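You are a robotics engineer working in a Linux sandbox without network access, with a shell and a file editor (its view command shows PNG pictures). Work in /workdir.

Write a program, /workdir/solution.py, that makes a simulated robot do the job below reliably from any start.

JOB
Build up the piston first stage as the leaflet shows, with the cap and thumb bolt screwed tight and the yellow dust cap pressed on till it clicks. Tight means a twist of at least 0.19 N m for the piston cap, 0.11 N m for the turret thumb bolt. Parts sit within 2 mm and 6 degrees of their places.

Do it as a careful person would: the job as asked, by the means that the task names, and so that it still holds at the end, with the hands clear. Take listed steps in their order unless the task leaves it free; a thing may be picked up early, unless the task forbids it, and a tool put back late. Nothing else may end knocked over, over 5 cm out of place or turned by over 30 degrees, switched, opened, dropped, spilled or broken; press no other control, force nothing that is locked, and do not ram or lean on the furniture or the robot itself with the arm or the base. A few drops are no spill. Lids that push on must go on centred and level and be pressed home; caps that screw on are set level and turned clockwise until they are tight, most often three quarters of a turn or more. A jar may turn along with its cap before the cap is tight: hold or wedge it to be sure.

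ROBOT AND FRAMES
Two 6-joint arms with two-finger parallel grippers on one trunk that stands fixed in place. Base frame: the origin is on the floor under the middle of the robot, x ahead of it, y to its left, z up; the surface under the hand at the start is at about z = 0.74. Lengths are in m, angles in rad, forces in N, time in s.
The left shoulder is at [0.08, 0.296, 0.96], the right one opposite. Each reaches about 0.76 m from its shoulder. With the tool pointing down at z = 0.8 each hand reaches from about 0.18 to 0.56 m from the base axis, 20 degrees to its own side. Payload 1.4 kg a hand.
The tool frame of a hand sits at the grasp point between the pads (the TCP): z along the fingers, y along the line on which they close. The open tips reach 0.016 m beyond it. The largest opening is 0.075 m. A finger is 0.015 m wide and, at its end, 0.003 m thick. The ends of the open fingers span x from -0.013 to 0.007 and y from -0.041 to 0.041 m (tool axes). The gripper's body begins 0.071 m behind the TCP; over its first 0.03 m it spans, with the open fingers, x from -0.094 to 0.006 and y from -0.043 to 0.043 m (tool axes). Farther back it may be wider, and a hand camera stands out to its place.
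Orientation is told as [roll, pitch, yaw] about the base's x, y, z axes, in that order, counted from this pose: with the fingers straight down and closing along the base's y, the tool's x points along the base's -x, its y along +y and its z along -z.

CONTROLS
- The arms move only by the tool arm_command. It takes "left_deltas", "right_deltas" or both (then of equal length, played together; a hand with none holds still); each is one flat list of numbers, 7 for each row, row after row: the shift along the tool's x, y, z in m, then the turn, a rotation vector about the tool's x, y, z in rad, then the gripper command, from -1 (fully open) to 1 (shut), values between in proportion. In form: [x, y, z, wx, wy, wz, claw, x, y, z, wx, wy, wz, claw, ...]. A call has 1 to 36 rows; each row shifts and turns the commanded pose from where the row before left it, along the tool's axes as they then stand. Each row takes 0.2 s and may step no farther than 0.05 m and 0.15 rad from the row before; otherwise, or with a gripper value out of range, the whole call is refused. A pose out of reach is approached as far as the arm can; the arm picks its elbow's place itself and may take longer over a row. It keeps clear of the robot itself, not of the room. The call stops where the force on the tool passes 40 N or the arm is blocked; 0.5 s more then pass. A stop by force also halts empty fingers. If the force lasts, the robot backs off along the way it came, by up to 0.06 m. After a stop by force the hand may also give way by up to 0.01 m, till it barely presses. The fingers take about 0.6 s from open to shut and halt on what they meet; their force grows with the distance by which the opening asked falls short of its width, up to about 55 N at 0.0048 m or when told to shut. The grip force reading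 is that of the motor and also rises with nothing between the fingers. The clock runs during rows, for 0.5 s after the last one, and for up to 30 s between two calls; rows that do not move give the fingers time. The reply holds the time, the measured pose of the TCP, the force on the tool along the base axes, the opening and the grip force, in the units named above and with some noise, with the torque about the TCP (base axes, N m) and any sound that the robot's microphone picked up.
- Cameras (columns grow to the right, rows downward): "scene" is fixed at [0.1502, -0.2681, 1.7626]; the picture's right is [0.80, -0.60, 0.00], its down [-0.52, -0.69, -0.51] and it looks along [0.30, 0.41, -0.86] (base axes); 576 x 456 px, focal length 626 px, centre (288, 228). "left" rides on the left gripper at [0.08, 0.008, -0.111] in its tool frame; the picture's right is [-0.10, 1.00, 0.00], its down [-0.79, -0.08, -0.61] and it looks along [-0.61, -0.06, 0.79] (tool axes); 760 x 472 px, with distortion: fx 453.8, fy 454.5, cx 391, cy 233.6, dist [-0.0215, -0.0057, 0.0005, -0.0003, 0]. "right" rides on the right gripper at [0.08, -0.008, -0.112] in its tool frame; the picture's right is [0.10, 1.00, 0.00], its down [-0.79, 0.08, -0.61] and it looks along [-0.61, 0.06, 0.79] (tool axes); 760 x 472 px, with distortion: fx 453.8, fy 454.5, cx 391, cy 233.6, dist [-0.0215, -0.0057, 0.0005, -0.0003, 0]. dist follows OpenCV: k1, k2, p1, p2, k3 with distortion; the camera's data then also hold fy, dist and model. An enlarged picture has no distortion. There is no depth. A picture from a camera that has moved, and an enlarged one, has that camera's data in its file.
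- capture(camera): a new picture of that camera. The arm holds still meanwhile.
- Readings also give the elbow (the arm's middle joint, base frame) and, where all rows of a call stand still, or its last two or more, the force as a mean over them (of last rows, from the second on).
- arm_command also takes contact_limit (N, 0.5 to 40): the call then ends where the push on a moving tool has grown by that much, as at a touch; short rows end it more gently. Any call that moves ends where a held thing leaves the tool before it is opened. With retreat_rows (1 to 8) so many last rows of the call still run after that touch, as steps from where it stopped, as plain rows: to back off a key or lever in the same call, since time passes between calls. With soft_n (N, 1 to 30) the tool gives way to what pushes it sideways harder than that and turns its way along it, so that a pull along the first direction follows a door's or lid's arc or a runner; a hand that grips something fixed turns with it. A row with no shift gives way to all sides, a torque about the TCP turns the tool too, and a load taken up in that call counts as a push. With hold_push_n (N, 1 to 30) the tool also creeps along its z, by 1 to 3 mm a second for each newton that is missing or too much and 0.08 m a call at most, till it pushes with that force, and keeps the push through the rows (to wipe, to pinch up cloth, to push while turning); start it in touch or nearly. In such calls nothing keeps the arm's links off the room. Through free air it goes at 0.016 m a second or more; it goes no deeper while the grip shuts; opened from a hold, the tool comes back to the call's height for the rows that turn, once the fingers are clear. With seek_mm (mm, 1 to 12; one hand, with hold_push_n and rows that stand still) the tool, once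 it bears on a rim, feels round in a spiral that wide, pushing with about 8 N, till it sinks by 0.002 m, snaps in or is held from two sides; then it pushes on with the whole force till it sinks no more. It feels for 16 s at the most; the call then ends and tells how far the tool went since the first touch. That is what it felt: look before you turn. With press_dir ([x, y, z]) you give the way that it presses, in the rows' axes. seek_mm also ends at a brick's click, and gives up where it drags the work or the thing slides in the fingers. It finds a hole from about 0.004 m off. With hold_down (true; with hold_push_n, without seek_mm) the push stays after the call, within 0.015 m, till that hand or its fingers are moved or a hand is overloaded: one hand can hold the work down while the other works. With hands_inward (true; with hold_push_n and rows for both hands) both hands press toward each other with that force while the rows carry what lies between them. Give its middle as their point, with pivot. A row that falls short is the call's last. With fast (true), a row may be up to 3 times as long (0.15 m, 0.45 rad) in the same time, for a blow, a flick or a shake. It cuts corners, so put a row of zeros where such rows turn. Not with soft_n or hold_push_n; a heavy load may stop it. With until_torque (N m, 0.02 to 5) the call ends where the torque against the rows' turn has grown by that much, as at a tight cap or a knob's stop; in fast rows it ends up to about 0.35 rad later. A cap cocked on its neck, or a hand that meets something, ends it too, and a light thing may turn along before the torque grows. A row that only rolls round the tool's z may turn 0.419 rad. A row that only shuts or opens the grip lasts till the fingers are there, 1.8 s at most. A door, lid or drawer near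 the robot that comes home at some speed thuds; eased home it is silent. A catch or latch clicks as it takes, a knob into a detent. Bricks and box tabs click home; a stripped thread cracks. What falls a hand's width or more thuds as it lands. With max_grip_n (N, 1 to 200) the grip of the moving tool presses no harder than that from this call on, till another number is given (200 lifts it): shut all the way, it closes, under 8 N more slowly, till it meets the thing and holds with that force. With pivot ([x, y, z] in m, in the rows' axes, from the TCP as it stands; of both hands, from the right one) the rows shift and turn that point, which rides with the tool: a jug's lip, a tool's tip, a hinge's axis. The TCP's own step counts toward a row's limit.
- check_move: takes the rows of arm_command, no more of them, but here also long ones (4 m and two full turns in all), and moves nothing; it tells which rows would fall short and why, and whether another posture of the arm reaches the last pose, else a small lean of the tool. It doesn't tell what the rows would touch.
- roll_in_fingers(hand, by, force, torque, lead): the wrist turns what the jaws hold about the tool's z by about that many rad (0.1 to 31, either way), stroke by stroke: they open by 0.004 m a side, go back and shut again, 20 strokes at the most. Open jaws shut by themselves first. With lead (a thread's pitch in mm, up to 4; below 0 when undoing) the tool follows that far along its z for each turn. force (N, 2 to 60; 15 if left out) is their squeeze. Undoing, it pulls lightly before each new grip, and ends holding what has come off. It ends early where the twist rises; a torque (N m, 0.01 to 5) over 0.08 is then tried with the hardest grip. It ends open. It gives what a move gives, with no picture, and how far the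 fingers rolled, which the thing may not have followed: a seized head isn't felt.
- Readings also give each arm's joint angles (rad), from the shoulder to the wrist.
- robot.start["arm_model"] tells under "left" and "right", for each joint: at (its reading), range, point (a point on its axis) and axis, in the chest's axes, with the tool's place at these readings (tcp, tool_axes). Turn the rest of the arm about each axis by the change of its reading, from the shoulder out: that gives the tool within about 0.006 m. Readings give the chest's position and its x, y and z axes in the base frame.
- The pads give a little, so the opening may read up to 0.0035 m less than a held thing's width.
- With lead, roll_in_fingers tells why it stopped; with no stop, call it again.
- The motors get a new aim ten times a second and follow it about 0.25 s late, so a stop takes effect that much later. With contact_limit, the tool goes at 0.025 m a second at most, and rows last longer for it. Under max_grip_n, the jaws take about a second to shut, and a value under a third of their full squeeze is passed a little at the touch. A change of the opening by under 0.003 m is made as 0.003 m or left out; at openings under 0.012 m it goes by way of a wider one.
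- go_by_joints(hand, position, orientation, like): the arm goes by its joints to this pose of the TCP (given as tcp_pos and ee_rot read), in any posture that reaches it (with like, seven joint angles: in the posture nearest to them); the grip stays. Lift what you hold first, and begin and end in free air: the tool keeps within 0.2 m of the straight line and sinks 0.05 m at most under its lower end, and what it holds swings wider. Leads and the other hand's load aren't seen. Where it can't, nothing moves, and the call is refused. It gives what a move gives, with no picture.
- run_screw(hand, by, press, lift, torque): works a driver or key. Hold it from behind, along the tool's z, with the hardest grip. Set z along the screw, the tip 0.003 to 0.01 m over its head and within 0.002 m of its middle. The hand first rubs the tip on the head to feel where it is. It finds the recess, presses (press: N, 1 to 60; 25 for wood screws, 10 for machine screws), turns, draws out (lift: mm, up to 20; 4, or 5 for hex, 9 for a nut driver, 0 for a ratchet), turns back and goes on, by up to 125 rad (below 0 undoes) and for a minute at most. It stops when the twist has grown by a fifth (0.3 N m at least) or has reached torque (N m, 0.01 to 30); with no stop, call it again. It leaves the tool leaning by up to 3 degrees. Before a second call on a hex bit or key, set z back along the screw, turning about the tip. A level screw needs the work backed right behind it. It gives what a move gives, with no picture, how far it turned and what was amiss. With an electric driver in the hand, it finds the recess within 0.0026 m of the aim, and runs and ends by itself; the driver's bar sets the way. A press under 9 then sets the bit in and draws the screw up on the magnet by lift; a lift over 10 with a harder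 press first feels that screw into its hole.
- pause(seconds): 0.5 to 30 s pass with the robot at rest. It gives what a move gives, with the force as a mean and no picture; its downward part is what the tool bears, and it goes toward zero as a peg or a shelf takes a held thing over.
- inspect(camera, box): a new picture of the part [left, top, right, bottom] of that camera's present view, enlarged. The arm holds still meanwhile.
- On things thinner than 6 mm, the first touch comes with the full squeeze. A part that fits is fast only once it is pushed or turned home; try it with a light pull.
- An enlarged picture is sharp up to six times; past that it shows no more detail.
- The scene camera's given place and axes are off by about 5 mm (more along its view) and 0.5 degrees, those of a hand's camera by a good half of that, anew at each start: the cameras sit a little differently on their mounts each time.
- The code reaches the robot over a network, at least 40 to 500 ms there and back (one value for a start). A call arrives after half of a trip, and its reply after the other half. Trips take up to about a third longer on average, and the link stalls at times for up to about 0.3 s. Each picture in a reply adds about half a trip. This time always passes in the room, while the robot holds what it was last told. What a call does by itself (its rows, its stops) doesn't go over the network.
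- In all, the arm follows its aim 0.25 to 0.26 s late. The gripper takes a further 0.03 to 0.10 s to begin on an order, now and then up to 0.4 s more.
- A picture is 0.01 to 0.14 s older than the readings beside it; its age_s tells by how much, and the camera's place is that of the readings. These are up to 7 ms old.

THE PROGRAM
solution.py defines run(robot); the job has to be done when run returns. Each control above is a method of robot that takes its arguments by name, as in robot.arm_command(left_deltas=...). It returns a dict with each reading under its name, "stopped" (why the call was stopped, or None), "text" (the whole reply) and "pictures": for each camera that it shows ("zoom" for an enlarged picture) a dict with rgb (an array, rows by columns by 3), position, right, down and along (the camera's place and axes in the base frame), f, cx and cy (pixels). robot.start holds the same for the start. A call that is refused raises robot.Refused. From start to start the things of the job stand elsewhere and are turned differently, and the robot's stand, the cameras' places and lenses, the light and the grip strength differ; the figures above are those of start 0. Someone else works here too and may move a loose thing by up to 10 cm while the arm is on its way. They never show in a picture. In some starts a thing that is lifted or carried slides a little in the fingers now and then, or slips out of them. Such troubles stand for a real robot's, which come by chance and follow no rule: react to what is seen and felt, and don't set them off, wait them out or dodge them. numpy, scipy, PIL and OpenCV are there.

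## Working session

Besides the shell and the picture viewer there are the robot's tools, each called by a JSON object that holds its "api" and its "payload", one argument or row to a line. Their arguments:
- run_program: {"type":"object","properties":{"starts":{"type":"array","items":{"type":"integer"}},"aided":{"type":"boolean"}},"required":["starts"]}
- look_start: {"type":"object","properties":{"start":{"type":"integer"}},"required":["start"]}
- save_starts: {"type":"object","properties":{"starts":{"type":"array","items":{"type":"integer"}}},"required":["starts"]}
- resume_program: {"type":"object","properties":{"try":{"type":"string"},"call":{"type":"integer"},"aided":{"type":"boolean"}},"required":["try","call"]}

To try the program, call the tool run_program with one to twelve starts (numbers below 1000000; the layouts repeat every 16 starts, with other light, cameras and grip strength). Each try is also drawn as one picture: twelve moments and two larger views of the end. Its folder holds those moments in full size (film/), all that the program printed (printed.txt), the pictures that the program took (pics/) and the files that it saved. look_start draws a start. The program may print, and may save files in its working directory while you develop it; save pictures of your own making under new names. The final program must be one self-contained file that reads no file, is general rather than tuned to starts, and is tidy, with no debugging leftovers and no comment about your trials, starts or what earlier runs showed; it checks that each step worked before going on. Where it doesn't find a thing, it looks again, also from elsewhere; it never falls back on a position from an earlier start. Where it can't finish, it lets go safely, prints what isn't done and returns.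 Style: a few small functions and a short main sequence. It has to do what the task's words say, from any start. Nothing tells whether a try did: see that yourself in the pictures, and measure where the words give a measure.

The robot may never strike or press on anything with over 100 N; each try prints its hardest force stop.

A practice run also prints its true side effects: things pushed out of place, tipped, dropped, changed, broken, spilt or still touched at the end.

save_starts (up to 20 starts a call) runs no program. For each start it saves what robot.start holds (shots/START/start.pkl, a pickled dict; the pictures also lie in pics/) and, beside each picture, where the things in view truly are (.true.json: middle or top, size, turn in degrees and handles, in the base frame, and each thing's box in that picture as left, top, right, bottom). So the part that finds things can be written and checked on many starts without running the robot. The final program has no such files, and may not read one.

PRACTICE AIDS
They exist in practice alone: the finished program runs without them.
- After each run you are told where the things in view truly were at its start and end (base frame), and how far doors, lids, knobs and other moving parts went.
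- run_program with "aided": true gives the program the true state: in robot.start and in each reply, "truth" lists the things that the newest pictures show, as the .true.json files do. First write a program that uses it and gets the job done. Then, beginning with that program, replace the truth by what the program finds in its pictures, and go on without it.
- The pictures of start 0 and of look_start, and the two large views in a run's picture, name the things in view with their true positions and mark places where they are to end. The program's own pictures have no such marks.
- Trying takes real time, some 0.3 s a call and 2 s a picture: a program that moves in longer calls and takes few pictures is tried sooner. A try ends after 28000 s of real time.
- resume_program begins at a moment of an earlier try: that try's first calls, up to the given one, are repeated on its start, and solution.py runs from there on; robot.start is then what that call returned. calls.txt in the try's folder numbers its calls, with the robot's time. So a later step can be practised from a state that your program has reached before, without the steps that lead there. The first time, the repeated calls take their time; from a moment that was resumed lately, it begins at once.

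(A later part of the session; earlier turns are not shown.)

```bash
cd /workdir; cat dev/src/a_geom.py dev/src/b_shapes.py
```

```text
"""Builds up the piston first stage: seat, shim, spring, piston, cap, washer, turret, thumb bolt, dust cap.

Poses are 4 x 4 matrices in the site frame: its origin lies on the job board under the body's axis, the inlet
points along -x. Things are found by fitting the outlines of their known shapes to the edges in a picture.
"""
from dataclasses import dataclass

import cv2
import numpy as np
from numpy.linalg import inv, norm
from scipy.optimize import least_squares
from scipy.spatial.transform import Rotation

MM, DEG = 0.001, np.pi / 180
X, Y, Z = np.eye(3)


class Trouble(Exception):
    """A step did not work."""


class Stopped(Trouble):
    """A move ended early."""


# ---------------------------------------------------------------- geometry

def rot(vector):
    return cv2.Rodrigues(np.array(vector, float))[0]


def frame(axes=np.eye(3), origin=(0, 0, 0)):
    pose = np.eye(4)
    pose[:3, :3], pose[:3, 3] = axes, origin
    return pose


def shift(vector):
    return frame(origin=vector)


def turn(vector, about=(0, 0, 0)):
    return frame(rot(vector), about - rot(vector) @ about)


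def rotvec(pose):
    return Rotation.from_matrix(pose[:3, :3]).as_rotvec()


def apply(pose, points):
    return points @ pose[:3, :3].T + pose[:3, 3]


def apply_each(poses, points):
    return np.einsum('nij,kj->nki', poses[:, :3, :3], points) + poses[:, None, :3, 3]


def unit(vectors):
    return vectors / (norm(vectors, axis=-1, keepdims=True) + 1e-12)


def swing(start, end):
    """The shortest turn that takes one direction into another."""
    axis = np.cross(start, end)
    return unit(axis) * np.arctan2(norm(axis), start @ end)


def polyline(corners, step, weight):
    """Outline points along a chain of corners: place, direction and weight of each."""
    rows = []
    for a, b in zip(corners, corners[1:]):
        count = max(1, int(norm(b - a) / step))
        share = (np.arange(count)[:, None] + 0.5) / count
        rows.append(np.c_[a + share * (b - a), np.tile([*unit(b - a), weight], (count, 1))])
    return np.vstack(rows)


# ---------------------------------------------------------------- solids

class Section:
    """The signed distance to a polygon that is given in mm."""

    def __init__(self, corners, cell):
        corners = np.array(corners, float)
        self.cell, self.low, self.high = cell * MM, (corners.min(0) - 6) * MM, (corners.max(0) + 6) * MM
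        filled = np.zeros(((self.high - self.low) / self.cell + 2).astype(int)[::-1], np.uint8)
        cv2.fillPoly(filled, [np.round((corners * MM - self.low) / self.cell).astype(np.int32)], 1)
        outer, inner = (cv2.distanceTransform(mask, cv2.DIST_L2, 5) for mask in (1 - filled, filled))
        self.grid = (outer - inner + filled) * self.cell

    def distance(self, u, v):
        near_u, near_v = np.clip(u, self.low[0], self.high[0]), np.clip(v, self.low[1], self.high[1])
        column, row = ((w - low) / self.cell + 0.5 for w, low in zip((near_u, near_v), self.low))
        return self.grid[row.astype(int), column.astype(int)] + np.hypot(u - near_u, v - near_v)


class Turned:
    """A solid of revolution. Its section runs anticlockwise as (radius, height, how plainly that rim shows).

    A weight below zero marks a rim that only stands for the grain of the surface, like the coils of a spring.
    """

    def __init__(self, *corners):
        table = np.array([(*corner, 1)[:3] for corner in corners], float)
        self.corners, self.weights = table[:, :2] * MM, table[:, 2]
        (self.radius, self.height), self.size = self.corners.max(0), norm(self.corners, axis=1).max()
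        self.rims = np.vstack([np.insert(self.corners, 1, 0, axis=1) @ rot(k * np.pi / 6 * Z) for k in range(12)])
        self.section = Section(np.c_[np.where(table[:, 0] > 0, table[:, 0], -3), table[:, 1]], 0.1)

    def distance(self, points):
        return self.section.distance(np.hypot(points[..., 0], points[..., 1]), points[..., 2])

    def outline(self, eye, step):
        rows, sides = [], np.roll(self.corners, -1, 0) - self.corners
        for k, ((r, z), (dr, dz)) in enumerate(zip(self.corners, sides)):
            if r == 0:
                continue
            angle = np.linspace(0, 2 * np.pi, max(10, int(2 * np.pi * r / step)), endpoint=False)
            c, s, zero = np.cos(angle), np.sin(angle), 0 * angle
            before, after = (b * (eye[0] * c + eye[1] * s - r) > a * (eye[2] - z) for a, b in sides[[k - 1, k]])
            convex = sides[k - 1, 0] * dz > sides[k - 1, 1] * dr
            weight = np.where(before & after, self.weights[k], (before != after) & convex)
            rows.append(np.c_[r * c, r * s, z + zero, -s, c, zero, weight])
            grazing = (r + dr / dz * (eye[2] - z)) / np.hypot(*eye[:2]) if dz > 1.4 * MM else 1
            if abs(grazing) < 1:
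                for a in np.arctan2(eye[1], eye[0]) + np.arccos(grazing) * np.array([1, -1]):
                    rows.append(polyline(np.array([[r, 0, z], [r + dr, 0, z + dz]]) @ rot(a * Z).T, step, 1))
        return np.vstack(rows)


class Block:
    """A box between two corners that are given in mm; its outline is the rim of its top."""

    def __init__(self, low, high, weight=0):
        self.low, self.high, self.weight = np.array(low) * MM, np.array(high) * MM, weight
        self.size, self.height = norm(np.maximum(-self.low, self.high)), self.high[2]

    def distance(self, points):
        beyond = np.maximum(self.low - points, points - self.high)
        return norm(np.maximum(beyond, 0), axis=-1) + np.minimum(beyond.max(-1), 0)

    def outline(self, eye, step):
        (x0, y0, _), (x1, y1, z) = self.low, self.high
        corners = np.array([[x0, y0, z], [x1, y0, z], [x1, y1, z], [x0, y1, z], [x0, y0, z]])
        return polyline(corners, 2 * step, self.weight)


class Gripper:
    """A hand in its tool frame: two flat fingers, and balls for the palm, the wrist and the camera."""

    SIDE = np.array([(7, 16), (-4, 16), (-25, -15), (-38, -30), (-54, -39), (-94, -44), (-94, -58), (14, -58),
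                     (8, -12)])
    SECTION = Section(SIDE, 0.5)
    EDGE = np.array([(-26.7, 0, -13.7), (-5.7, 0, 14.3), (5.8, 0, 14.6), (7, 2.3, 14), (8, 6.6, -14.2),
                     (10.5, 14.2, -39.4)]) * MM
    BALLS = np.array([(-68, 22, -85, 28), (-68, -22, -85, 28), (-16, 22, -85, 28), (-16, -22, -85, 28),
                      (-44, 0, -130, 40), (-44, 0, -180, 42), (-44, 0, -235, 45), (40, 0, -135, 18),
                      (91, 0, -125, 17)]) * MM
    SPINE = np.linspace([0, 0, 0], [-0.055, 0, -0.24], 7)

    def __init__(self, gap):
        self.gap = gap

    @staticmethod
    def thickness(z):
        return np.interp(z, [-58 * MM, -12 * MM, 16 * MM], [22 * MM, 7.5 * MM, 3 * MM])

    def distance(self, points):
        x, y, z = np.moveaxis(points, -1, 0)
        across = np.abs(y) - self.gap / 2
        fingers = np.maximum(self.SECTION.distance(x, z), np.maximum(-across, across - self.thickness(z)))
        return np.min([fingers] + [norm(points - ball[:3], axis=-1) - ball[3] for ball in self.BALLS], axis=0)

    def outline(self, eye, step):
        return np.vstack([polyline((self.EDGE + self.gap / 2 * Y) * [1, side, 1], step, 1) for side in (1, -1)])

    def probes(self, load=None):
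        """Balls (x, y, z, radius) that stand for the hand and its load where their room is checked."""
        rim = np.insert(self.SIDE[[5, 4, 3, 2, 1, 0, 8, 7]], 1, 0, axis=1) * MM
        x, _, z = np.vstack([rim, polyline(rim, 9 * MM, 0)[:, :3]]).T
        balls = [np.c_[x, side * (self.gap / 2 + depth), z, 0 * x]
                 for side in (1, -1) for depth in (0 * z, self.thickness(z))]
        if load:
            balls.append(np.insert(apply(load.pose, load.solid.rims[::2]), 3, 0, axis=1))
        balls = np.vstack(balls + [self.BALLS])
        balls[:, 3] += 0.03 * np.hypot(balls[:, 0], balls[:, 2] - 0.016)
        return balls


@dataclass(eq=False)
class Thing:
    """A solid at a pose."""
    solid: object
    pose: np.ndarray

    def distance(self, points):
        return self.solid.distance(apply(inv(self.pose), points))


def ring(outer, inner, height, bevel, inner_bevel):
    return Turned((inner + inner_bevel, 0), (outer - bevel, 0, 0), (outer, bevel), (outer, height - bevel),
                  (outer - bevel, height), (inner + inner_bevel, height), (inner, height - inner_bevel),
                  (inner, inner_bevel))


# ---------------------------------------------------------------- the things of the job

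SHAPES = {
    'seat': Turned((0, 0), (5.3, 0), (5.9, .6, .3), (5.9, 15.3, .2), (5.35, 16), (0, 16)),
    'shim': ring(14.6, 9.4, 3, .6, .5),
    'spring': Turned((10.8, .8, 0), (12, 0, 0), (13.15, .8, 0), (13.45, 1.6, 0),
                     *[(13.45, z, -1) for z in (4, 9, 14, 19, 24)], (13.45, 26.4, 0), (13.15, 27.2, 0),
                     (12, 28, 0), (10.8, 27.2, 0), (10.3, 26.4, 0), (10.3, 1.6, 0)),
    'piston': Turned((0, 0), (5.4, 0), (5.8, .4), (5.85, 30, .3), (8.5, 33), (8.5, 35.2), (16.1, 35.2, .5), (16.45, 35.5),
                     (16.45, 38.55), (16.45, 41.3), (16.45, 44), (15.55, 45), (2.85, 45), (2.85, 40, 0), (0, 40)),
    'cap': Turned((17.5, 0), (20.1, 0), (20.4, .3), (20.45, 16, 0), (21.4, 17.5, 0), (21.4, 49.5, 0), (20.4, 51, 0),
                  (20.4, 55), (18, 57, .5), (7.95, 57, .2), (7.95, 81.5), (7.3, 82), (4.5, 82), (4.5, 70, 0), (0, 70),
                  (0, 51), (17, 51, 0), (17, .5, 0)),
    'washer': ring(17, 8.3, 3, .5, .6),
    'turret': ring(18.5, 8.25, 22, .8, .8),
    'bolt': Turned((0, 0), (3.2, 0, .5), (3.9, .8, .5), (3.9, 11, .3), (12, 11, .3), (12.9, 12, .3), (12.9, 23.5, 0),
                   (11.5, 25), (0, 25)),
    'dust': Turned((11.8, 0), (14.2, 0), (14.2, 15.5, .5), (14.2, 16.8), (14.2, 18.7), (12.9, 20), (0, 20), (0, 16),
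                   (11.8, 16, 0)),
    'body': Turned((0, 19), (11, 19, 0), (11, 34.6, 0), (14, 34.6, 0), (20.45, 39.2), (20.45, 67.2), (20.05, 68.1),
                   (16.55, 69.3, .7), (16.6, 77.25), (16.05, 78), (8.95, 77.8, .3), (9, 84.95, .6), (8.2, 86, .7),
                   (7, 86), (6.45, 85), (6.45, 50, 0), (0, 50)),
    'inlet': Turned((0, 18), (8.6, 18, 0), (9.15, 25, 0), (15.65, 25, 0), (16.45, 27.5, 0), (16.65, 34.9, 0),
                    (15.55, 38.5, .7), (10.5, 39.35), (10.4, 50.35, 0), (9.25, 52.7, .5), (6.85, 52.7), (4.8, 52.25),
                    (0, 52.25)),
}
INLET = frame(rot(-90 * DEG * Y), 50.7 * MM * Z)
PLATE = Thing(Block((-49.6, -64.7, 0), (49.6, 64.7, 19.1), 0.5), frame())
BOARD = Thing(Block((-165, -280, -11), (115, 280, 0), 0.3), frame())
TABLE = Thing(Block((-900, -900, -200), (900, 900, -11)), frame())
LEAFLET = Thing(Block((0, -320, -50), (200, 320, 310)), frame(rot(24 * DEG * Y), (0.136, 0, -0.011)))
BODY = [Thing(SHAPES['body'], frame()), Thing(SHAPES['inlet'], INLET), PLATE]
FIXTURES = [Thing(Turned((0, 0), (r, 0), (r, z), (0, z)), shift([x * MM, y * MM, 0]))
            for x, y, r, z in ((5, 135, 11, 20), (0, -135, 9, 12), (-100, 125, 11, 3), (-95, 190, 12, 9),
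                               (-100, -125, 12, 9))]
```

```bash
cd /workdir; cat dev/src/c_vision.py dev/src/d_arm.py
```

```text
# ---------------------------------------------------------------- pictures

def camera_pose(picture):
    axes = Rotation.from_matrix(np.c_[picture['right'], picture['down'], picture['along']]).as_matrix()
    return frame(axes, picture['position'])


class View:
    """An enlarged picture, the pose of its camera and the hands that may hide something in it."""

    def __init__(self, picture, pose, hands):
        self.rgb, self.pose, self.hands = picture['rgb'], pose, hands
        self.focal, self.centre = picture['f'], np.array([picture['cx'], picture['cy']]) - 0.5
        self.size = np.array(self.rgb.shape[1::-1])
        smooth = cv2.GaussianBlur(16 * np.sqrt(self.rgb.astype(np.float32) + 8), (0, 0), 1.1)
        self.slopes = [cv2.Sobel(smooth, cv2.CV_32F, k, 1 - k, scale=1 / 8) for k in (1, 0)]
        self.maps = {}

    def pixels(self, points):
        local = apply(inv(self.pose), points)
        return self.centre + self.focal * local[..., :2] / np.maximum(local[..., 2:], 0.01)

    def scale(self, point):
        """Pixels per metre at a point."""
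        return self.focal / max(apply(inv(self.pose), point)[2], 0.05)

    def sees(self, points, things):
        pixels = self.pixels(points)
        seen = ((pixels > 3) & (pixels < self.size - 4)).all(-1)
        rays = unit(self.pose[:3, 3] - points)
        steps = np.linspace(0.7, 15, 56) ** 2 * MM
        steps = steps[steps < norm(self.pose[:3, 3] - points.mean(0)) - 0.04, None]
        for thing in [*things, *self.hands]:
            if thing.distance(points.mean(0) + rays.mean(0) * steps).min() < np.ptp(points, axis=0).max():
                seen[seen] = thing.distance(points[seen, None] + rays[seen, None] * steps).min(1) > -0.1 * MM
        return seen

    def outline(self, things, others=(), grain=False, spacing=6):
        """The visible outline of things: place, direction and weight of its points."""
        rows = []
        for thing in things:
            local = thing.solid.outline(apply(inv(thing.pose), self.pose[:3, 3]),
                                        spacing / self.scale(thing.pose[:3, 3]))
            local = local[(local[:, 6] != 0) if grain else (local[:, 6] > 0)]
            rows.append(np.c_[apply(thing.pose, local[:, :3]), local[:, 3:6] @ thing.pose[:3, :3].T, abs(local[:, 6])])
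        rows = np.vstack(rows)
        rows = rows[self.sees(rows[:, :3], [*things, *others])]
        pixels = self.pixels(rows[:, :3])
        crowd = np.exp(-2.5 * ((pixels[:, None] - pixels) ** 2).sum(2) / spacing ** 2) @ rows[:, 6]
        rows[:, 6] /= np.maximum(crowd / 1.5, 1)
        return rows

    def clutter(self, thing):
        """How much of a band round a thing shows edges."""
        pixels, gap = self.pixels(apply(thing.pose, thing.solid.rims)), 0.002 * self.scale(thing.pose[:3, 3])
        mask = cv2.fillConvexPoly(np.ones(self.size[::-1], np.uint8), cv2.convexHull(pixels.astype(np.int32)), 0)
        band = np.abs(cv2.distanceTransform(mask, cv2.DIST_L2, 3) - 1.2 * gap - 2) < 0.8 * gap
        power = np.maximum(np.sqrt(sum((slope[band] ** 2).sum(1) for slope in self.slopes)) - 2, 0)
        return (power / (power + 3)).sum() / max(band.sum(), 1)

    def normals(self, points, directions):
        pixels = self.pixels(points)
        return pixels, unit(self.pixels(points + 1e-4 * directions) - pixels)[:, ::-1] * [1, -1]

    def nearest_edges(self, pixels, normals, width):
        """For each pixel, how far along its normal the likeliest edge lies, and how likely that is."""
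        steps = np.arange(-int(3 * width) - 2, int(3 * width) + 3)
        where = (pixels[:, None] + steps[:, None] * normals[:, None]).astype(np.float32)
        gx, gy = (cv2.remap(slope, where, None, cv2.INTER_LINEAR) for slope in self.slopes)
        nx, ny = normals.T[:, :, None, None]
        across, along = norm(gx * nx + gy * ny, axis=2), norm(gx * ny - gy * nx, axis=2)
        a, b, c = across[:, :-2], across[:, 1:-1], across[:, 2:]
        power = np.maximum(b - 2 * along[:, 1:-1] - 0.6, 0) * (b >= a) * (b > c)
        offset = steps[1:-1] + 0.5 * (a - c) / np.minimum(a - 2 * b + c, -1e-6) * (power > 0)
        likely = power / (power + 2) * np.exp(-0.5 * (offset / width) ** 2)
        best = np.arange(len(pixels)), likely.argmax(1)
        return offset[best], likely[best]

    def edge_maps(self, cell):
        """Edge strength in eight directions, over cells of that many pixels."""
        if cell not in self.maps:
            gx, gy = self.slopes
            xx, xy, yy = (gx * gx).sum(2), (gx * gy).sum(2), (gy * gy).sum(2)
            power = np.maximum(np.sqrt(np.hypot(xx - yy, 2 * xy)) - 0.8, 0)
            angle = np.arctan2(2 * xy, xx - yy)
            maps = []
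            for k in range(8):
                edges = power / (power + 2) * np.maximum(np.cos(angle - k * np.pi / 4), 0) ** 3
                edges = cv2.dilate(edges.astype(np.float32), np.ones((cell | 1, cell | 1), np.uint8))
                edges = cv2.resize(edges, None, fx=1 / cell, fy=1 / cell, interpolation=cv2.INTER_AREA)
                maps.append(np.pad(edges - 0.5 * cv2.blur(edges, (9, 9)), 1))
            self.maps[cell] = np.array(maps)
        return self.maps[cell]


def move(things, motion):
    for thing in things:
        thing.pose = motion @ thing.pose


def search(views, things, others, spans):
    """The shift, within these spans (vectors), that best lays the things' outline on edges, and its score."""
    count, scale = (20, 7)[len(spans) - 2], views[0].scale(things[0].pose[:3, 3])
    step = np.clip(norm(spans[0]) * scale / count, 2, 12) / scale
    steps = [np.arange(-int(norm(span) / step), int(norm(span) / step) + 1) * step for span in spans]
    shifts = np.stack(np.meshgrid(*steps), -1).reshape(-1, len(spans)) @ unit(np.array(spans))
    scores = np.zeros(len(shifts))
    for view in views:
        rows = view.outline(things, others, grain=True)
        rows = rows[::1 + len(rows) // 160]
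        if len(rows) < 10:
            continue
        cell = int(np.clip(round(step * view.scale(things[0].pose[:3, 3])), 2, 12))
        maps, (_, normals) = view.edge_maps(cell), view.normals(rows[:, :3], rows[:, 3:6])
        layer = np.round(np.arctan2(normals[:, 1], normals[:, 0]) * 8 / np.pi).astype(int) % 8
        cells = (view.pixels(rows[:, :3] + shifts[:, None]) + 0.5) / cell + 1
        cells = np.clip(cells, 0, np.array(maps.shape[:0:-1]) - 1).astype(int)
        scores += maps[layer, cells[..., 1], cells[..., 0]] @ rows[:, 6] / rows[:, 6].sum() / len(views)
    return shift(shifts[scores.argmax()]), scores.max()


def fit(views, things, others, slack, width, least=15):
    """The motion, within about slack (3 shifts, 3 turns), that lays the things' outline on the views' edges.

    Also gives the share of the outline, or of that least number of its points, that then lies on an edge.
    """
    centre, slack, state = things[0].pose[:3, 3], np.array(slack), np.zeros(6)
    motion, score = frame(), 0
    for k, width in enumerate(np.r_[np.geomspace(width, 1.2, 8), 1.2]):
        if k % 4 == 0 and k < 8:
            moved = [Thing(thing.solid, motion @ thing.pose) for thing in things]
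            outlines, origin = [view.outline(moved, others) for view in views], inv(motion)
        normal, target, found, total = np.diag(slack ** -2.0), -state / slack ** 2, 0, 0
        for view, rows in zip(views, outlines):
            if len(rows) < 10:
                continue
            points = apply(motion @ origin, rows[:, :3])
            pixels, normals = view.normals(points, rows[:, 3:6] @ (motion @ origin)[:3, :3].T)
            offset, likely = view.nearest_edges(pixels, normals, width)
            slope = np.stack([((view.pixels(points + 1e-5 * axis) - pixels) * normals).sum(1) * 1e5
                              for axis in (X, Y, Z)], 1)
            slope = np.c_[slope, np.cross(points - centre - state[:3], slope)]
            weight = likely * rows[:, 6] / (2 * width) ** 2
            normal, target = normal + slope.T @ (weight[:, None] * slope), target + slope.T @ (weight * offset)
            found, total = found + likely @ rows[:, 6], total + rows[:, 6].sum()
        state += np.linalg.solve(normal, target)
        motion, score = shift(state[:3]) @ turn(state[3:], centre), found / max(total, least)
    return motion, score


def register(view, things, others, reach, tilt):
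    """Corrects the view's camera pose by things whose places are known."""
    view.pose = inv(search([view], things, others, reach * view.pose[:3, :2].T)[0]) @ view.pose
    for width in (np.clip(reach * view.scale(things[0].pose[:3, 3]) / 5, 5, 20), 4):
        motion, score = fit([view], things, others, [reach] * 3 + [tilt] * 3, width, 100)
        view.pose = inv(motion) @ view.pose
    return score


# ---------------------------------------------------------------- arms

DOWN = np.diag([-1.0, 1, -1])
OPEN = 0.075
UPPER_ARM, FOREARM, WRIST, REACH = 0.264, np.array([0.245, 0, 0.06]), 0.074, np.array([0.044, 0, 0.1663])
LIMITS = np.array([[-2.0, -1.4, 0.7, -1.52, -1.45, -1.98], [2.0, 2.0, 2.95, 1.52, 1.45, 1.98]])
FRICTION = np.array([[-4, -20, -13, -12, -11, -9], [4, 13, 14, 9, 11, 9]]) * 0.001
STIFFNESS = np.array([80, 80, 80, 10, 10, 10])
MIDDLE = np.array([0, 0.5, 1.4, 1.0, 0, 0])
MODEL_SLACK = np.array([0.05] * 6 + [0.015] * 6 + [0.012, 0.012, 0.005])


def forward(q):
    """The tool's pose, seen from the shoulder's foot, for swing, shoulder, elbow, wrist pitch, wrist yaw and roll."""
    upper, fore, wrist = (rot(angle * Y) for angle in np.cumsum(q[1:4] - [0, np.pi / 2, np.pi / 2]))
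    axes = wrist @ rot(q[4] * X) @ rot(q[5] * Z) @ DOWN
    origin = 0.02 * X + UPPER_ARM * upper[:, 2] + fore @ FOREARM - WRIST * wrist[:, 2] + axes @ REACH
    return frame(rot(q[0] * Z)) @ frame(axes, origin)


def backward(poses):
    """The joint angles for a pose or for many; not-a-number beyond the arm's length."""
    x, y, z = np.moveaxis(poses[..., :3, 3] - poses[..., :3, :3] @ REACH, -1, 0)
    heading, axes = np.arctan2(y, x), np.moveaxis(poses[..., :3, :3] @ DOWN, (-2, -1), (0, 1))
    across = np.cos(heading) * axes[1] - np.sin(heading) * axes[0]
    pitch = np.arctan2(np.cos(heading) * axes[0, 2] + np.sin(heading) * axes[1, 2], axes[2, 2])
    out, up, length = np.hypot(x, y) - 0.02 + WRIST * np.sin(pitch), z + WRIST * np.cos(pitch), norm(FOREARM)
    cosine = (out ** 2 + up ** 2 - UPPER_ARM ** 2 - length ** 2) / (2 * UPPER_ARM * length)
    bend = np.arccos(np.where(np.abs(cosine) < 1, cosine, np.nan))
    shoulder = np.arctan2(out, up) - np.arctan2(length * np.sin(bend), UPPER_ARM + length * cosine)
    elbow = bend + np.arctan2(FOREARM[2], FOREARM[0])
    return np.stack([heading, shoulder, elbow, pitch + np.pi - shoulder - elbow,
                     np.arcsin(np.clip(-across[2], -1, 1)), np.arctan2(across[0], across[1])], -1)


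def margin(q):
    """How far joint angles are from the nearest limit."""
    return np.nan_to_num(np.minimum(q - LIMITS[0], LIMITS[1] - q).min(-1), nan=-1)


def rows_between(a, b, length, angle):
    """In how many steps of that length and angle the tool gets from one pose to another."""
    return max(norm(b[:3, 3] - a[:3, 3]) / length, norm(rotvec(inv(a) @ b)) / angle)


class Camera:
    def __init__(self, robot, name):
        self.robot, self.name, self.lens = robot, name, robot.start['pictures'][name]
        self.mount = camera_pose(self.lens)

    def camera(self):
        return self.mount

    def picture(self, point, span):
        """An enlarged picture that shows about span metres round a point."""
        size = np.array(self.lens['rgb'].shape[1::-1])
        x, y, depth = apply(inv(self.camera()), point)
        zoom = np.clip(size[1] * depth / (self.lens['f'] * span), 1.02, 6)
        half = size / zoom / 2
        middle = [self.lens['cx'], self.lens['cy']] + self.lens['f'] * np.array([x, y]) / max(depth, 0.01)
        middle = np.clip(middle, half + 1, size - half - 1)
        box = np.r_[middle - half, middle + half].tolist()
        return self.robot.inspect(camera=self.name, box=box)['pictures']['zoom']


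class Arm(Camera):
    """An arm and its camera. Joint angles are the motors' readings; pose() corrects them by what was seen."""

    def __init__(self, robot, name, side):
        super().__init__(robot, name)
        self.side, self.foot = side, shift([0.06, 0.3 * side, 0.96])
        self.base, self.errors, self.sightings = frame(), np.zeros(15), []
        self.read(robot.start)
        self.mount = inv(self.pose()) @ self.mount
        self.aim, self.sag, self.asked, self.load = self.q, np.zeros(6), OPEN, None

    def read(self, reply):
        axes = Rotation.from_euler('xyz', reply[self.name + '_ee_rot']).as_matrix() @ DOWN
        self.q = backward(inv(self.foot) @ frame(axes, reply[self.name + '_tcp_pos']))
        self.gap = reply[self.name + '_grip_width']

    def pose(self, q=None, errors=None):
        q, errors = self.q if q is None else q, self.errors if errors is None else errors
        return self.base @ self.foot @ shift(errors[12:]) @ forward(q + errors[:6] + errors[6:12] * (q - MIDDLE))

    def joints(self, pose):
        true = backward(inv(self.base @ self.foot @ shift(self.errors[12:])) @ pose)
        return MIDDLE + (true - self.errors[:6] - MIDDLE) / (1 + self.errors[6:12])

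    def camera(self):
        return self.pose() @ self.mount

    def hand(self):
        return Thing(Gripper(self.gap), self.pose())

    def learn(self, camera, point):
        """Refits the arm's errors, given where its camera truly was while it looked at a point."""
        tool = camera @ inv(self.mount)
        self.sightings = [old for old in self.sightings if np.abs(old[0] - self.q).max() > 0.15]
        self.sightings.append((self.q, tool, point))

        def misses(errors):
            wrong = [(self.pose(q, errors) @ inv(tool), point) for q, tool, point in self.sightings]
            return np.concatenate([np.r_[(apply(w, point) - point) / MM, rotvec(w) / 0.006] for w, point in wrong]
                                  + [errors / MODEL_SLACK])

        self.errors = least_squares(misses, self.errors, x_scale=MODEL_SLACK, max_nfev=5).x

    def jump(self, q):
        """Goes by the joints to these angles, which also settles where the motors aim."""
        pose = self.foot @ forward(q)
        angles = Rotation.from_matrix(pose[:3, :3] @ DOWN).as_euler('xyz')
        self.read(self.robot.go_by_joints(hand=self.name, position=pose[:3, 3].tolist(), orientation=angles.tolist()))
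        self.aim = q

    def play(self, aims, **options):
        """Sends the motors through these aims, a row each at the least. Returns the last reply."""
        rows, command = [], forward(self.aim)
        for start, end in zip([self.aim, *aims], aims):
            count = 1 + int(rows_between(forward(start), forward(end), 0.044, 0.135))
            for aim in np.linspace(start, end, count + 1)[1:]:
                step = inv(command) @ forward(aim)
                rows.append(np.round([*step[:3, 3], *rotvec(step), 1 - 2 * self.asked / OPEN], 4))
                command = command @ frame(rot(rows[-1][3:6]), rows[-1][:3])
        for first in range(0, len(rows), 36):
            reply = self.robot.arm_command(**{self.name + '_deltas': np.ravel(rows[first:first + 36]).tolist()},
                                           **options)
            self.read(reply)
            if reply['stopped'] or 'out of reach' in reply['text']:
                self.aim = self.q
                raise Stopped(f'the {self.name} arm was stopped: {reply["stopped"] or "out of reach"}')
        self.aim = backward(command)
        return reply

    def lag(self, rising):
        """By how much each joint trails its aim while its angle rises or falls."""
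        return np.where(rising, FRICTION[1], FRICTION[0]) + self.sag

    def follow(self, path, **options):
        """Follows joint angles, with aims that lead them by the lag."""
        aims, last, lag = [], self.q, self.aim - self.q
        for q in path:
            moves = np.abs(q - last) > 0.002
            lag, last = np.where(moves, self.lag(q > last), lag), np.where(moves, q, last)
            aims.append(last + lag)
        return self.play(aims, **options)

    def line(self, goal, step):
        """The joint angles along a straight line to a pose."""
        start = self.pose()
        count = 1 + int(rows_between(start, goal, step, 0.08))
        motion, angle = goal[:3, 3] - start[:3, 3], rotvec(inv(start) @ goal)
        path = self.joints(np.array([shift(share * motion) @ start @ turn(share * angle)
                                     for share in np.linspace(0, 1, count + 1)[1:]]))
        if margin(path).min() < -0.03:
            raise Trouble(f'the {self.name} arm cannot reach there')
        return path

    def slide(self, goal, step=0.01):
        self.follow(self.line(goal, step))

    def settle(self, goal, way, within):
        """Comes up to a pose along a way, with every joint moving, and again till it rests that near the line."""
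        q = self.line(goal, 1)[-1]
        back = self.joints(shift(-0.008 * way) @ goal) - q
        rising = back < -0.001
        back += np.where(rising, -1, 1) * [0.006, 0.008, 0.008, 0.008, 0.012, 0.012]
        for gain, slack in ((0.8, 1), (0.5, 1), (0.4, 1.2), (0.3, 1.4), (0.3, 1.7), (0.3, 2), (0.3, 2.5), (0.3, 3)):
            start, end = q + back + self.lag(~rising), q + self.lag(rising)
            self.play([start, start] + [end + share * (start - end) for share in (0.65, 0.35, 0.12, 0)])
            self.sag = np.clip(self.sag + gain * (q - self.q), -0.07, 0.07)
            miss = self.pose()[:3, 3] - goal[:3, 3]
            if norm(miss - 0.7 * (miss @ way) * way) < slack * within:
                break

    def creep(self, motion, push=0.005):
        """Goes on the way it came, with aims at most that far beyond the goal. Gives by how much it falls short."""
        way, goal, lag, beyond = unit(motion), shift(motion) @ self.pose(), self.aim - self.q, 0
        self.play(self.line(goal, 0.003) + lag)
        while (short := (goal - self.pose())[:3, 3] @ way) > 0.001 and beyond < push:
            beyond = min(beyond + max(short, 0.002), push)
            self.play([self.joints(shift(beyond * way) @ goal) + lag])
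        return short

    def load_up(self, force, point):
        """By how much the aims must lead the joints to press with that force at a point of the tool."""
        ways = [apply(self.pose(self.q + step) - self.pose(), point) for step in 1e-5 * np.eye(6)]
        return 1e5 * np.array(ways) @ force / STIFFNESS

    def grip(self, gap, force=None):
        self.asked = np.clip(gap, 0, OPEN)
        self.play([self.aim], **({'max_grip_n': force} if force else {}))
```

```bash
cd /workdir; cat dev/src/e_cell.py dev/src/f_plan.py dev/src/g_find.py
```

```text
# ---------------------------------------------------------------- the work place

class Cell:
    """The robot, and what is known about the things round it."""

    def __init__(self, robot):
        self.scene, self.arms = Camera(robot, 'scene'), [Arm(robot, 'left', 1), Arm(robot, 'right', -1)]
        column = Turned((0, -200), (55, -200), (55, 120), (0, 120))
        self.trunk = [Thing(Block((-400, -450, 0), (170, 450, 874)), frame())]
        self.trunk += [Thing(column, arm.foot) for arm in self.arms]
        self.stack, self.loose, self.shunned = list(BODY), {}, {}

    def set_origin(self, point):
        """Puts the site frame's origin at this point of the frame used so far."""
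        back = shift(-np.array(point))
        move(self.trunk, back)
        self.scene.mount = back @ self.scene.mount
        for arm in self.arms:
            arm.base = back @ arm.base

    def other(self, arm):
        return self.arms[arm is self.arms[0]]

    def look(self, eye, point, span):
        picture = eye.picture(np.array(point), span)
        return View(picture, eye.camera(), [arm.hand() for arm in self.arms])

    def things(self, but=None):
        return [thing for thing in (*self.stack, *FIXTURES, *self.loose.values()) if thing is not but]

    def room(self, arm, poses, probes, but=None):
        """For each pose of a hand, how far its probes are from the nearest obstacle."""
        points, other = apply_each(poses, probes[:, :3]), self.other(arm).hand()
        radii = np.broadcast_to(probes[:, 3], points.shape[:2])
        spines = apply_each(poses, Gripper.SPINE)[:, :, None] - apply(other.pose, Gripper.SPINE)
        room = np.minimum(other.distance(points) - 0.03, points[..., 2] + 0.011)
        for thing in (BOARD, LEAFLET, *self.trunk):
            room = np.minimum(room, thing.distance(points))
        for thing in self.things(but):
            near = norm(points - thing.pose[:3, 3], axis=-1) < thing.solid.size + radii + 0.04
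            room[near] = np.minimum(room[near], thing.distance(points[near]))
        return np.minimum((room - radii).min(1), norm(spines, axis=-1).min((1, 2)) - 0.16)


def strain(arm, poses):
    """A cost that grows toward the joints' limits."""
    spare = margin(arm.joints(poses))
    return np.where(spare > 0, np.exp(-np.abs(spare) / 0.1), np.inf)


def travel(cell, arm, goal):
    """Takes the hand to a pose by its joints, as low as the obstacles allow."""
    ends, routes, probes = np.array([arm.q, arm.joints(goal)]), [], Gripper(arm.gap).probes(arm.load)
    if margin(ends[1]) < -0.03:
        raise Trouble(f'the {arm.name} arm cannot reach there')
    for height in (-1, 0.06, 0.1, 0.14, 0.18, 0.22, 0.27, 0.33):
        lifts = [max(height - arm.pose(q)[2, 3], 0) / norm(forward(q)[:2, 3]) for q in ends]
        over = np.clip(ends + np.outer(lifts, [0, -1, 0, 1, 0, 0]), *LIMITS)
        corners = [ends[0], *over, ends[1]]
        path = np.vstack([np.linspace(a, b, 2 + int(rows_between(forward(a), forward(b), 0.03, 0.11)))[1:]
                          for a, b in zip(corners, corners[1:]) if np.abs(a - b).max() > 0] or [ends[1]])
        fine = np.vstack([path, (path[1:] + path[:-1]) / 2])
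        room = cell.room(arm, np.array([arm.pose(q) for q in fine]), probes)
        routes.append((np.exp(-room / 0.006).sum() + 0.01 * len(path), room.min(), path))
    _, room, path = min(routes, key=lambda route: route[0])
    if room < -0.003:
        raise Trouble(f'no free way for the {arm.name} arm')
    arm.follow([*path[:-1], (path[-1] * 3 + path[max(len(path) - 2, 0)]) / 4, path[-1]])


def parking(arm):
    return np.array([0.45 * arm.side, -0.15, 1.75, 1.35, 0, 0])


def park(cell, arm):
    if np.abs(arm.q - parking(arm)).max() > 0.1:
        travel(cell, arm, arm.pose(parking(arm)))


def vantage(cell, arm, point, distance, heading, pitch, aside=0.45):
    """A free pose whose camera looks at a point, with the hand about so turned from the arm's line and so pitched."""
    bearing = np.arctan2(*(point - (arm.base @ arm.foot)[:3, 3])[1::-1])
    yaw, tilt, scale = np.mgrid[-1.6:1.61:0.2, -0.36:1.11:0.16, 0.85:1.2:0.15].reshape(3, -1)
    poses = np.tile(frame(), (len(yaw), 1, 1))
    poses[:, :3, :3] = Rotation.from_euler('yz', np.c_[-tilt, bearing + yaw]).as_matrix() @ DOWN
    ray = np.outer(scale * distance, rot(-aside * Y) @ Z) + arm.mount[:3, 3]
    poses[:, :3, 3] = point - np.einsum('nij,nj->ni', poses[:, :3, :3], ray)
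    costs = strain(arm, poses) + (yaw - heading) ** 2 + 2 * (tilt - pitch) ** 2 + 4 * (scale - 1) ** 2
    best = np.argsort(costs)[:150]
    costs = costs[best] + np.exp((0.03 - cell.room(arm, poses[best], Gripper(OPEN).probes())) / 0.01)
    return poses[best[costs.argmin()]]


def calibrate(cell, arm):
    """Finds where the camera sits on the hand, and how the arm's readings differ from its true poses."""
    middle, seen = 0.05 * Z, 0
    for heading, pitch in ((0, 0.5), (-0.8, 0.2), (-0.4, 0.9), (0.5, 0.1), (0.9, 0.7), (0, 0.2), (0.4, 0.6)):
        travel(cell, arm, vantage(cell, arm, middle, 0.27 if seen else 0.33, heading * arm.side, pitch))
        if not seen:
            view = cell.look(arm, arm.pose()[:3, 3], 0.07)
            fingers, view.hands = [arm.hand()], []
            view.pose = inv(search([view], fingers, [], 0.012 * view.pose[:3, :2].T)[0]) @ view.pose
            motion, score = fit([view], fingers, [], [0.004] * 3 + [0.005] * 3, 10)
            if score < 0.35:
                continue
            arm.mount = inv(motion @ arm.pose()) @ view.pose
        view = cell.look(arm, middle, 0.16 if seen else 0.22)
        if register(view, BODY, [], *((0.02, 0.04) if seen else (0.055, 0.08))) > 0.3:
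            arm.learn(view.pose, 0.08 * Z)
            seen += 1
        if seen == 5:
            break
    if seen < 3:
        raise Trouble(f'the {arm.name} camera did not find the body')
    park(cell, arm)


def set_up(robot):
    """Finds the body and calibrates both arms on it."""
    cell = Cell(robot)
    cell.set_origin((0.455, 0, 0.751))
    view = View(cell.scene.lens, cell.scene.mount, [arm.hand() for arm in cell.arms])
    cell.set_origin(search([view], [*BODY, BOARD], [], [0.16 * X, 0.16 * Y])[0][:3, 3])
    for arm in cell.arms:
        arm.jump(parking(arm))
    for arm in cell.arms:
        calibrate(cell, arm)
    return cell


# ---------------------------------------------------------------- parts and grasps

SPINS = np.array([turn(angle * Z) for angle in np.arange(0, 360, 15) * DEG])


class Part:
    """A loose part. All lengths are given in mm.

    levels: where along the axis of its place it meets the stack, where it is let go and where it is home.
    grips: for each, its height on the part, the radius there, how far the finger tips reach beyond it, and a cost.
    tilts: the angles at which its axis may rest; it is put down at one of the first two.
    """

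    def __init__(self, name, squeeze, levels, grips, tilts, two_ended=False, axis=frame()):
        self.name, self.solid, self.squeeze, self.axis = name, SHAPES[name], squeeze, axis
        self.two_ended, self.tilts = two_ended, np.array(tilts) * DEG
        self.entry, self.free, self.home = np.array(levels) * MM
        self.middle, self.gap = self.solid.height / 2 * Z, 2 * self.solid.radius + 0.017
        self.flip = turn(np.pi * Y, self.middle)
        grasps = [(shift(height * MM * Z) @ frame(rot(-lean * Y) @ DOWN)
                   @ shift(-MM * np.array([1 + 2.5 * np.sin(lean), 0, 15.5 - depth])), 2 * radius * MM, cost)
                  for height, radius, depth, cost in grips for lean in np.arange(-180, 180, 7.5) * DEG]
        self.grasps, self.widths, self.costs = map(np.array, zip(*grasps))
        rims = np.array([apply(inv(grasp), self.solid.rims) for grasp in self.grasps])
        self.costs = self.costs + [0 if Gripper(width + 0.002).distance(points).min() > 0 else np.inf
                                   for points, width in zip(rims, self.widths)]

    def at(self, level):
        return self.axis @ shift(level * Z)


PARTS = [
    Part('seat', 12, (86, 80, 58), [(13, 5.9, 4, 0)], (0, 90), two_ended=True),
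    Part('shim', 12, (86, 81.5, 78), [(1.5, 14.6, 3.5, 0), (3, 14.6, 2.5, 1)], (0, 0, 25), two_ended=True),
    Part('spring', 15, (86, 81, 81), [(18, 13.5, 7, 0)], (0, 90), two_ended=True),
    Part('piston', 25, (86, 74, 74), [(40, 16.5, 5, 0), (20, 5.9, 5, 0.3)], (0, 73, 180)),
    Part('cap', 40, (119, 78, 69), [(45, 21.4, 10, 0), (33, 21.4, 10, 0)], (0, 90)),
    Part('washer', 12, (151, 130, 126), [(1.5, 17, 3.5, 0), (3, 17, 2.5, 1)], (0, 0, 25), two_ended=True),
    Part('turret', 25, (151, 129, 129), [(13, 18.5, 6, 0)], (0, 90, 25)),
    Part('bolt', 20, (151, 147, 140), [(18, 12.9, 5, 0)], (0, 90, 51, 180)),
    Part('dust', 15, (52.7, 45, 39.4), [(13, 14.2, 5, 0)], (0, 90, 25, 180), axis=INLET),
]


def holds(cell, arm, part, pose, away):
    """For each grasp of the part at a pose, and each spin about its axis: the hand's pose and a cost."""
    poses = pose @ SPINS[:, None] @ part.grasps
    costs = strain(arm, poses) + strain(arm, shift(away) @ poses) + part.costs + 0.6 * (1 + poses[..., 2, 2])
    probes = Gripper(part.gap).probes()
    costs[(poses[..., 2, :3] @ probes[:, :3].T + poses[..., 2, 3:] - probes[:, 3]).min(-1) < -0.012] = np.inf
    left = np.isfinite(costs)
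    room = cell.room(arm, poses[left], probes, but=cell.loose.get(part))
    costs[left] += np.where(room > -0.0005, np.exp(-room / 0.003), np.inf)
    return poses, costs


def resting(part, tilt, heading, middle):
    """The pose of the part, so tilted toward a heading, lowered onto what lies under its middle."""
    pose = frame(rot(heading * Z) @ rot(tilt * Y), (*middle[:2], 0)) @ shift(-part.middle)
    rims = apply(pose, part.solid.rims)
    ground = np.full(len(rims), -0.011)
    for thing in (BOARD, PLATE, *FIXTURES):
        under = thing.distance(rims * [1, 1, 0] + (thing.solid.height - MM) * Z) < 0
        ground[under] = np.maximum(ground[under], thing.solid.height)
    return shift((ground - rims[:, 2]).max() * Z) @ pose


def free_spots(cell, part):
    """The most open places on the board."""
    grid = np.mgrid[-0.125:0.07:0.01, -0.24:0.241:0.01, 0.002:0.003].reshape(3, -1).T
    room = np.min([np.minimum(thing.distance(grid), thing.distance(grid + 0.04 * Z))
                   for thing in cell.things(but=cell.loose.get(part))], axis=0)
    room = np.minimum(room, 0.01 - np.maximum(BOARD.solid.low - grid, grid - BOARD.solid.high)[:, :2].max(1))
    spots = []
    while room.max() > part.solid.size / 2 + 0.004 and len(spots) < 5:
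        spots.append(grid[room.argmax()])
        room[norm(grid - spots[-1], axis=1) < 0.1] = 0
    return spots


@dataclass
class Transfer:
    """One arm takes the part by a grasp and brings it to a pose on the board, or to its place if that is None."""
    cost: float
    arm: Arm
    grasp: int
    source: np.ndarray
    target: np.ndarray = None


def plan(cell, part):
    """The first transfer of the cheapest way to the part's place, with up to two rests on the board."""
    def table(pose, away=0.04 * Z):
        return np.array([holds(cell, arm, part, pose, away)[1].min(0) for arm in cell.arms])

    def best(costs, target=None):
        end, arm, grasp = np.unravel_index(costs.argmin(), costs.shape)
        return Transfer(costs.min(), cell.arms[arm], grasp, ends[end], target)

    pose = cell.loose[part].pose
    ends = [pose, pose @ part.flip][:1 + part.two_ended]
    start = np.array([table(end) for end in ends]) + cell.shunned.get(part, 0)
    goal = table(part.at(part.free), part.axis[:3, 2] * (part.entry + 0.02 - part.free))
    options = [best(start + goal)]
    if options[0].cost < 1.5:
        return options[0]
    rests = [(tilt, heading, spot) for spot in free_spots(cell, part) for tilt in set(part.tilts[:2])
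             for heading in np.arange(0, 360 if tilt else 1, 45) * DEG]
    tables = np.array([table(resting(part, *rest)) for rest in rests]) + 0.6
    last = (tables + goal).min((1, 2))
    onward = np.minimum(last, ((tables[:, None] + tables).min((2, 3)) + last).min(1))
    for (tilt, heading, spot), costs, rest in zip(rests, tables, onward):
        options.append(best(start + costs + rest, resting(part, tilt, heading, spot)))
        if tilt and pose[2, 2] < -0.5:
            early = resting(part, tilt + 22 * DEG, heading, spot)
            options.append(best(start + table(early) + rest + 1.5, early))
    choice = min(options, key=lambda option: option.cost)
    if np.isinf(choice.cost):
        raise Trouble(f'no way to take hold of the {part.name}')
    return choice


def best_hold(cell, arm, part, grasp, pose, away):
    """The hand's pose, seen from the part, with the spin that suits this pose of the part best."""
    poses, costs = holds(cell, arm, part, pose, away)
    if np.isinf(costs[:, grasp].min()):
        raise Trouble(f'the {arm.name} hand has no room with the {part.name}')
    return inv(pose) @ poses[costs[:, grasp].argmin(), grasp]


# ---------------------------------------------------------------- finding the loose parts

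def guesses(part, view, point):
    """The poses in which the part may rest with its middle on the line of sight to a point."""
    ray, poses = point - view.pose[:3, 3], {}
    for tilt in set(part.tilts):
        step = min(0.01 / part.solid.height, 0.35) / max(np.sin(tilt), 0.01)
        for heading in np.arange(0, np.pi if part.two_ended and tilt > 1 else 2 * np.pi, step):
            for height in (-0.005, 0.015, 0.035):
                pose = resting(part, tilt, heading, point + ray * (height - point[2]) / ray[2])
                middle = apply(pose, part.middle)
                pose = shift(point + ray * (middle - point)[2] / ray[2] - middle) @ pose
                poses[tilt, heading, round(middle[2] / 0.006)] = pose
    return list(poses.values())


def refine(view, part, pose, others):
    """Fits the pose of a loose part to a view. Gives how well it then matches, and the pose."""
    slack = [0.004, 0.004, 0.0005] + [0.003 if abs(pose[2, 2]) > 0.995 else 0.02] * 2 + [0.2]
    away, trials = unit((pose - view.pose)[:3, 3] * [1, 1, 0]), []
    for offset in np.array([0 * X, away, -away, pose[:3, 2], -pose[:3, 2]])[:3 if abs(pose[2, 2]) > 0.7 else 5]:
        trial = Thing(part.solid, shift(0.0035 * offset) @ pose)
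        for width in (7, 3):
            motion, score = fit([view], [trial], others, slack, width)
            move([trial], motion)
        trials.append((score - view.clutter(trial), trial.pose))
    return max(trials, key=lambda trial: trial[0])


def recognise(view, part, poses, others, reach):
    """The best fit of the part to a view, from any of these poses and up to that far beside them."""
    motions, scores = zip(*(search([view], [Thing(part.solid, pose)], others, [reach * X, reach * Y]) for pose in poses))
    fits = {k: refine(view, part, motions[k] @ poses[k], others) for k in np.argsort(scores)[-4:]}
    return fits[max(fits, key=lambda k: fits[k][0] + 2 * scores[k])]
```

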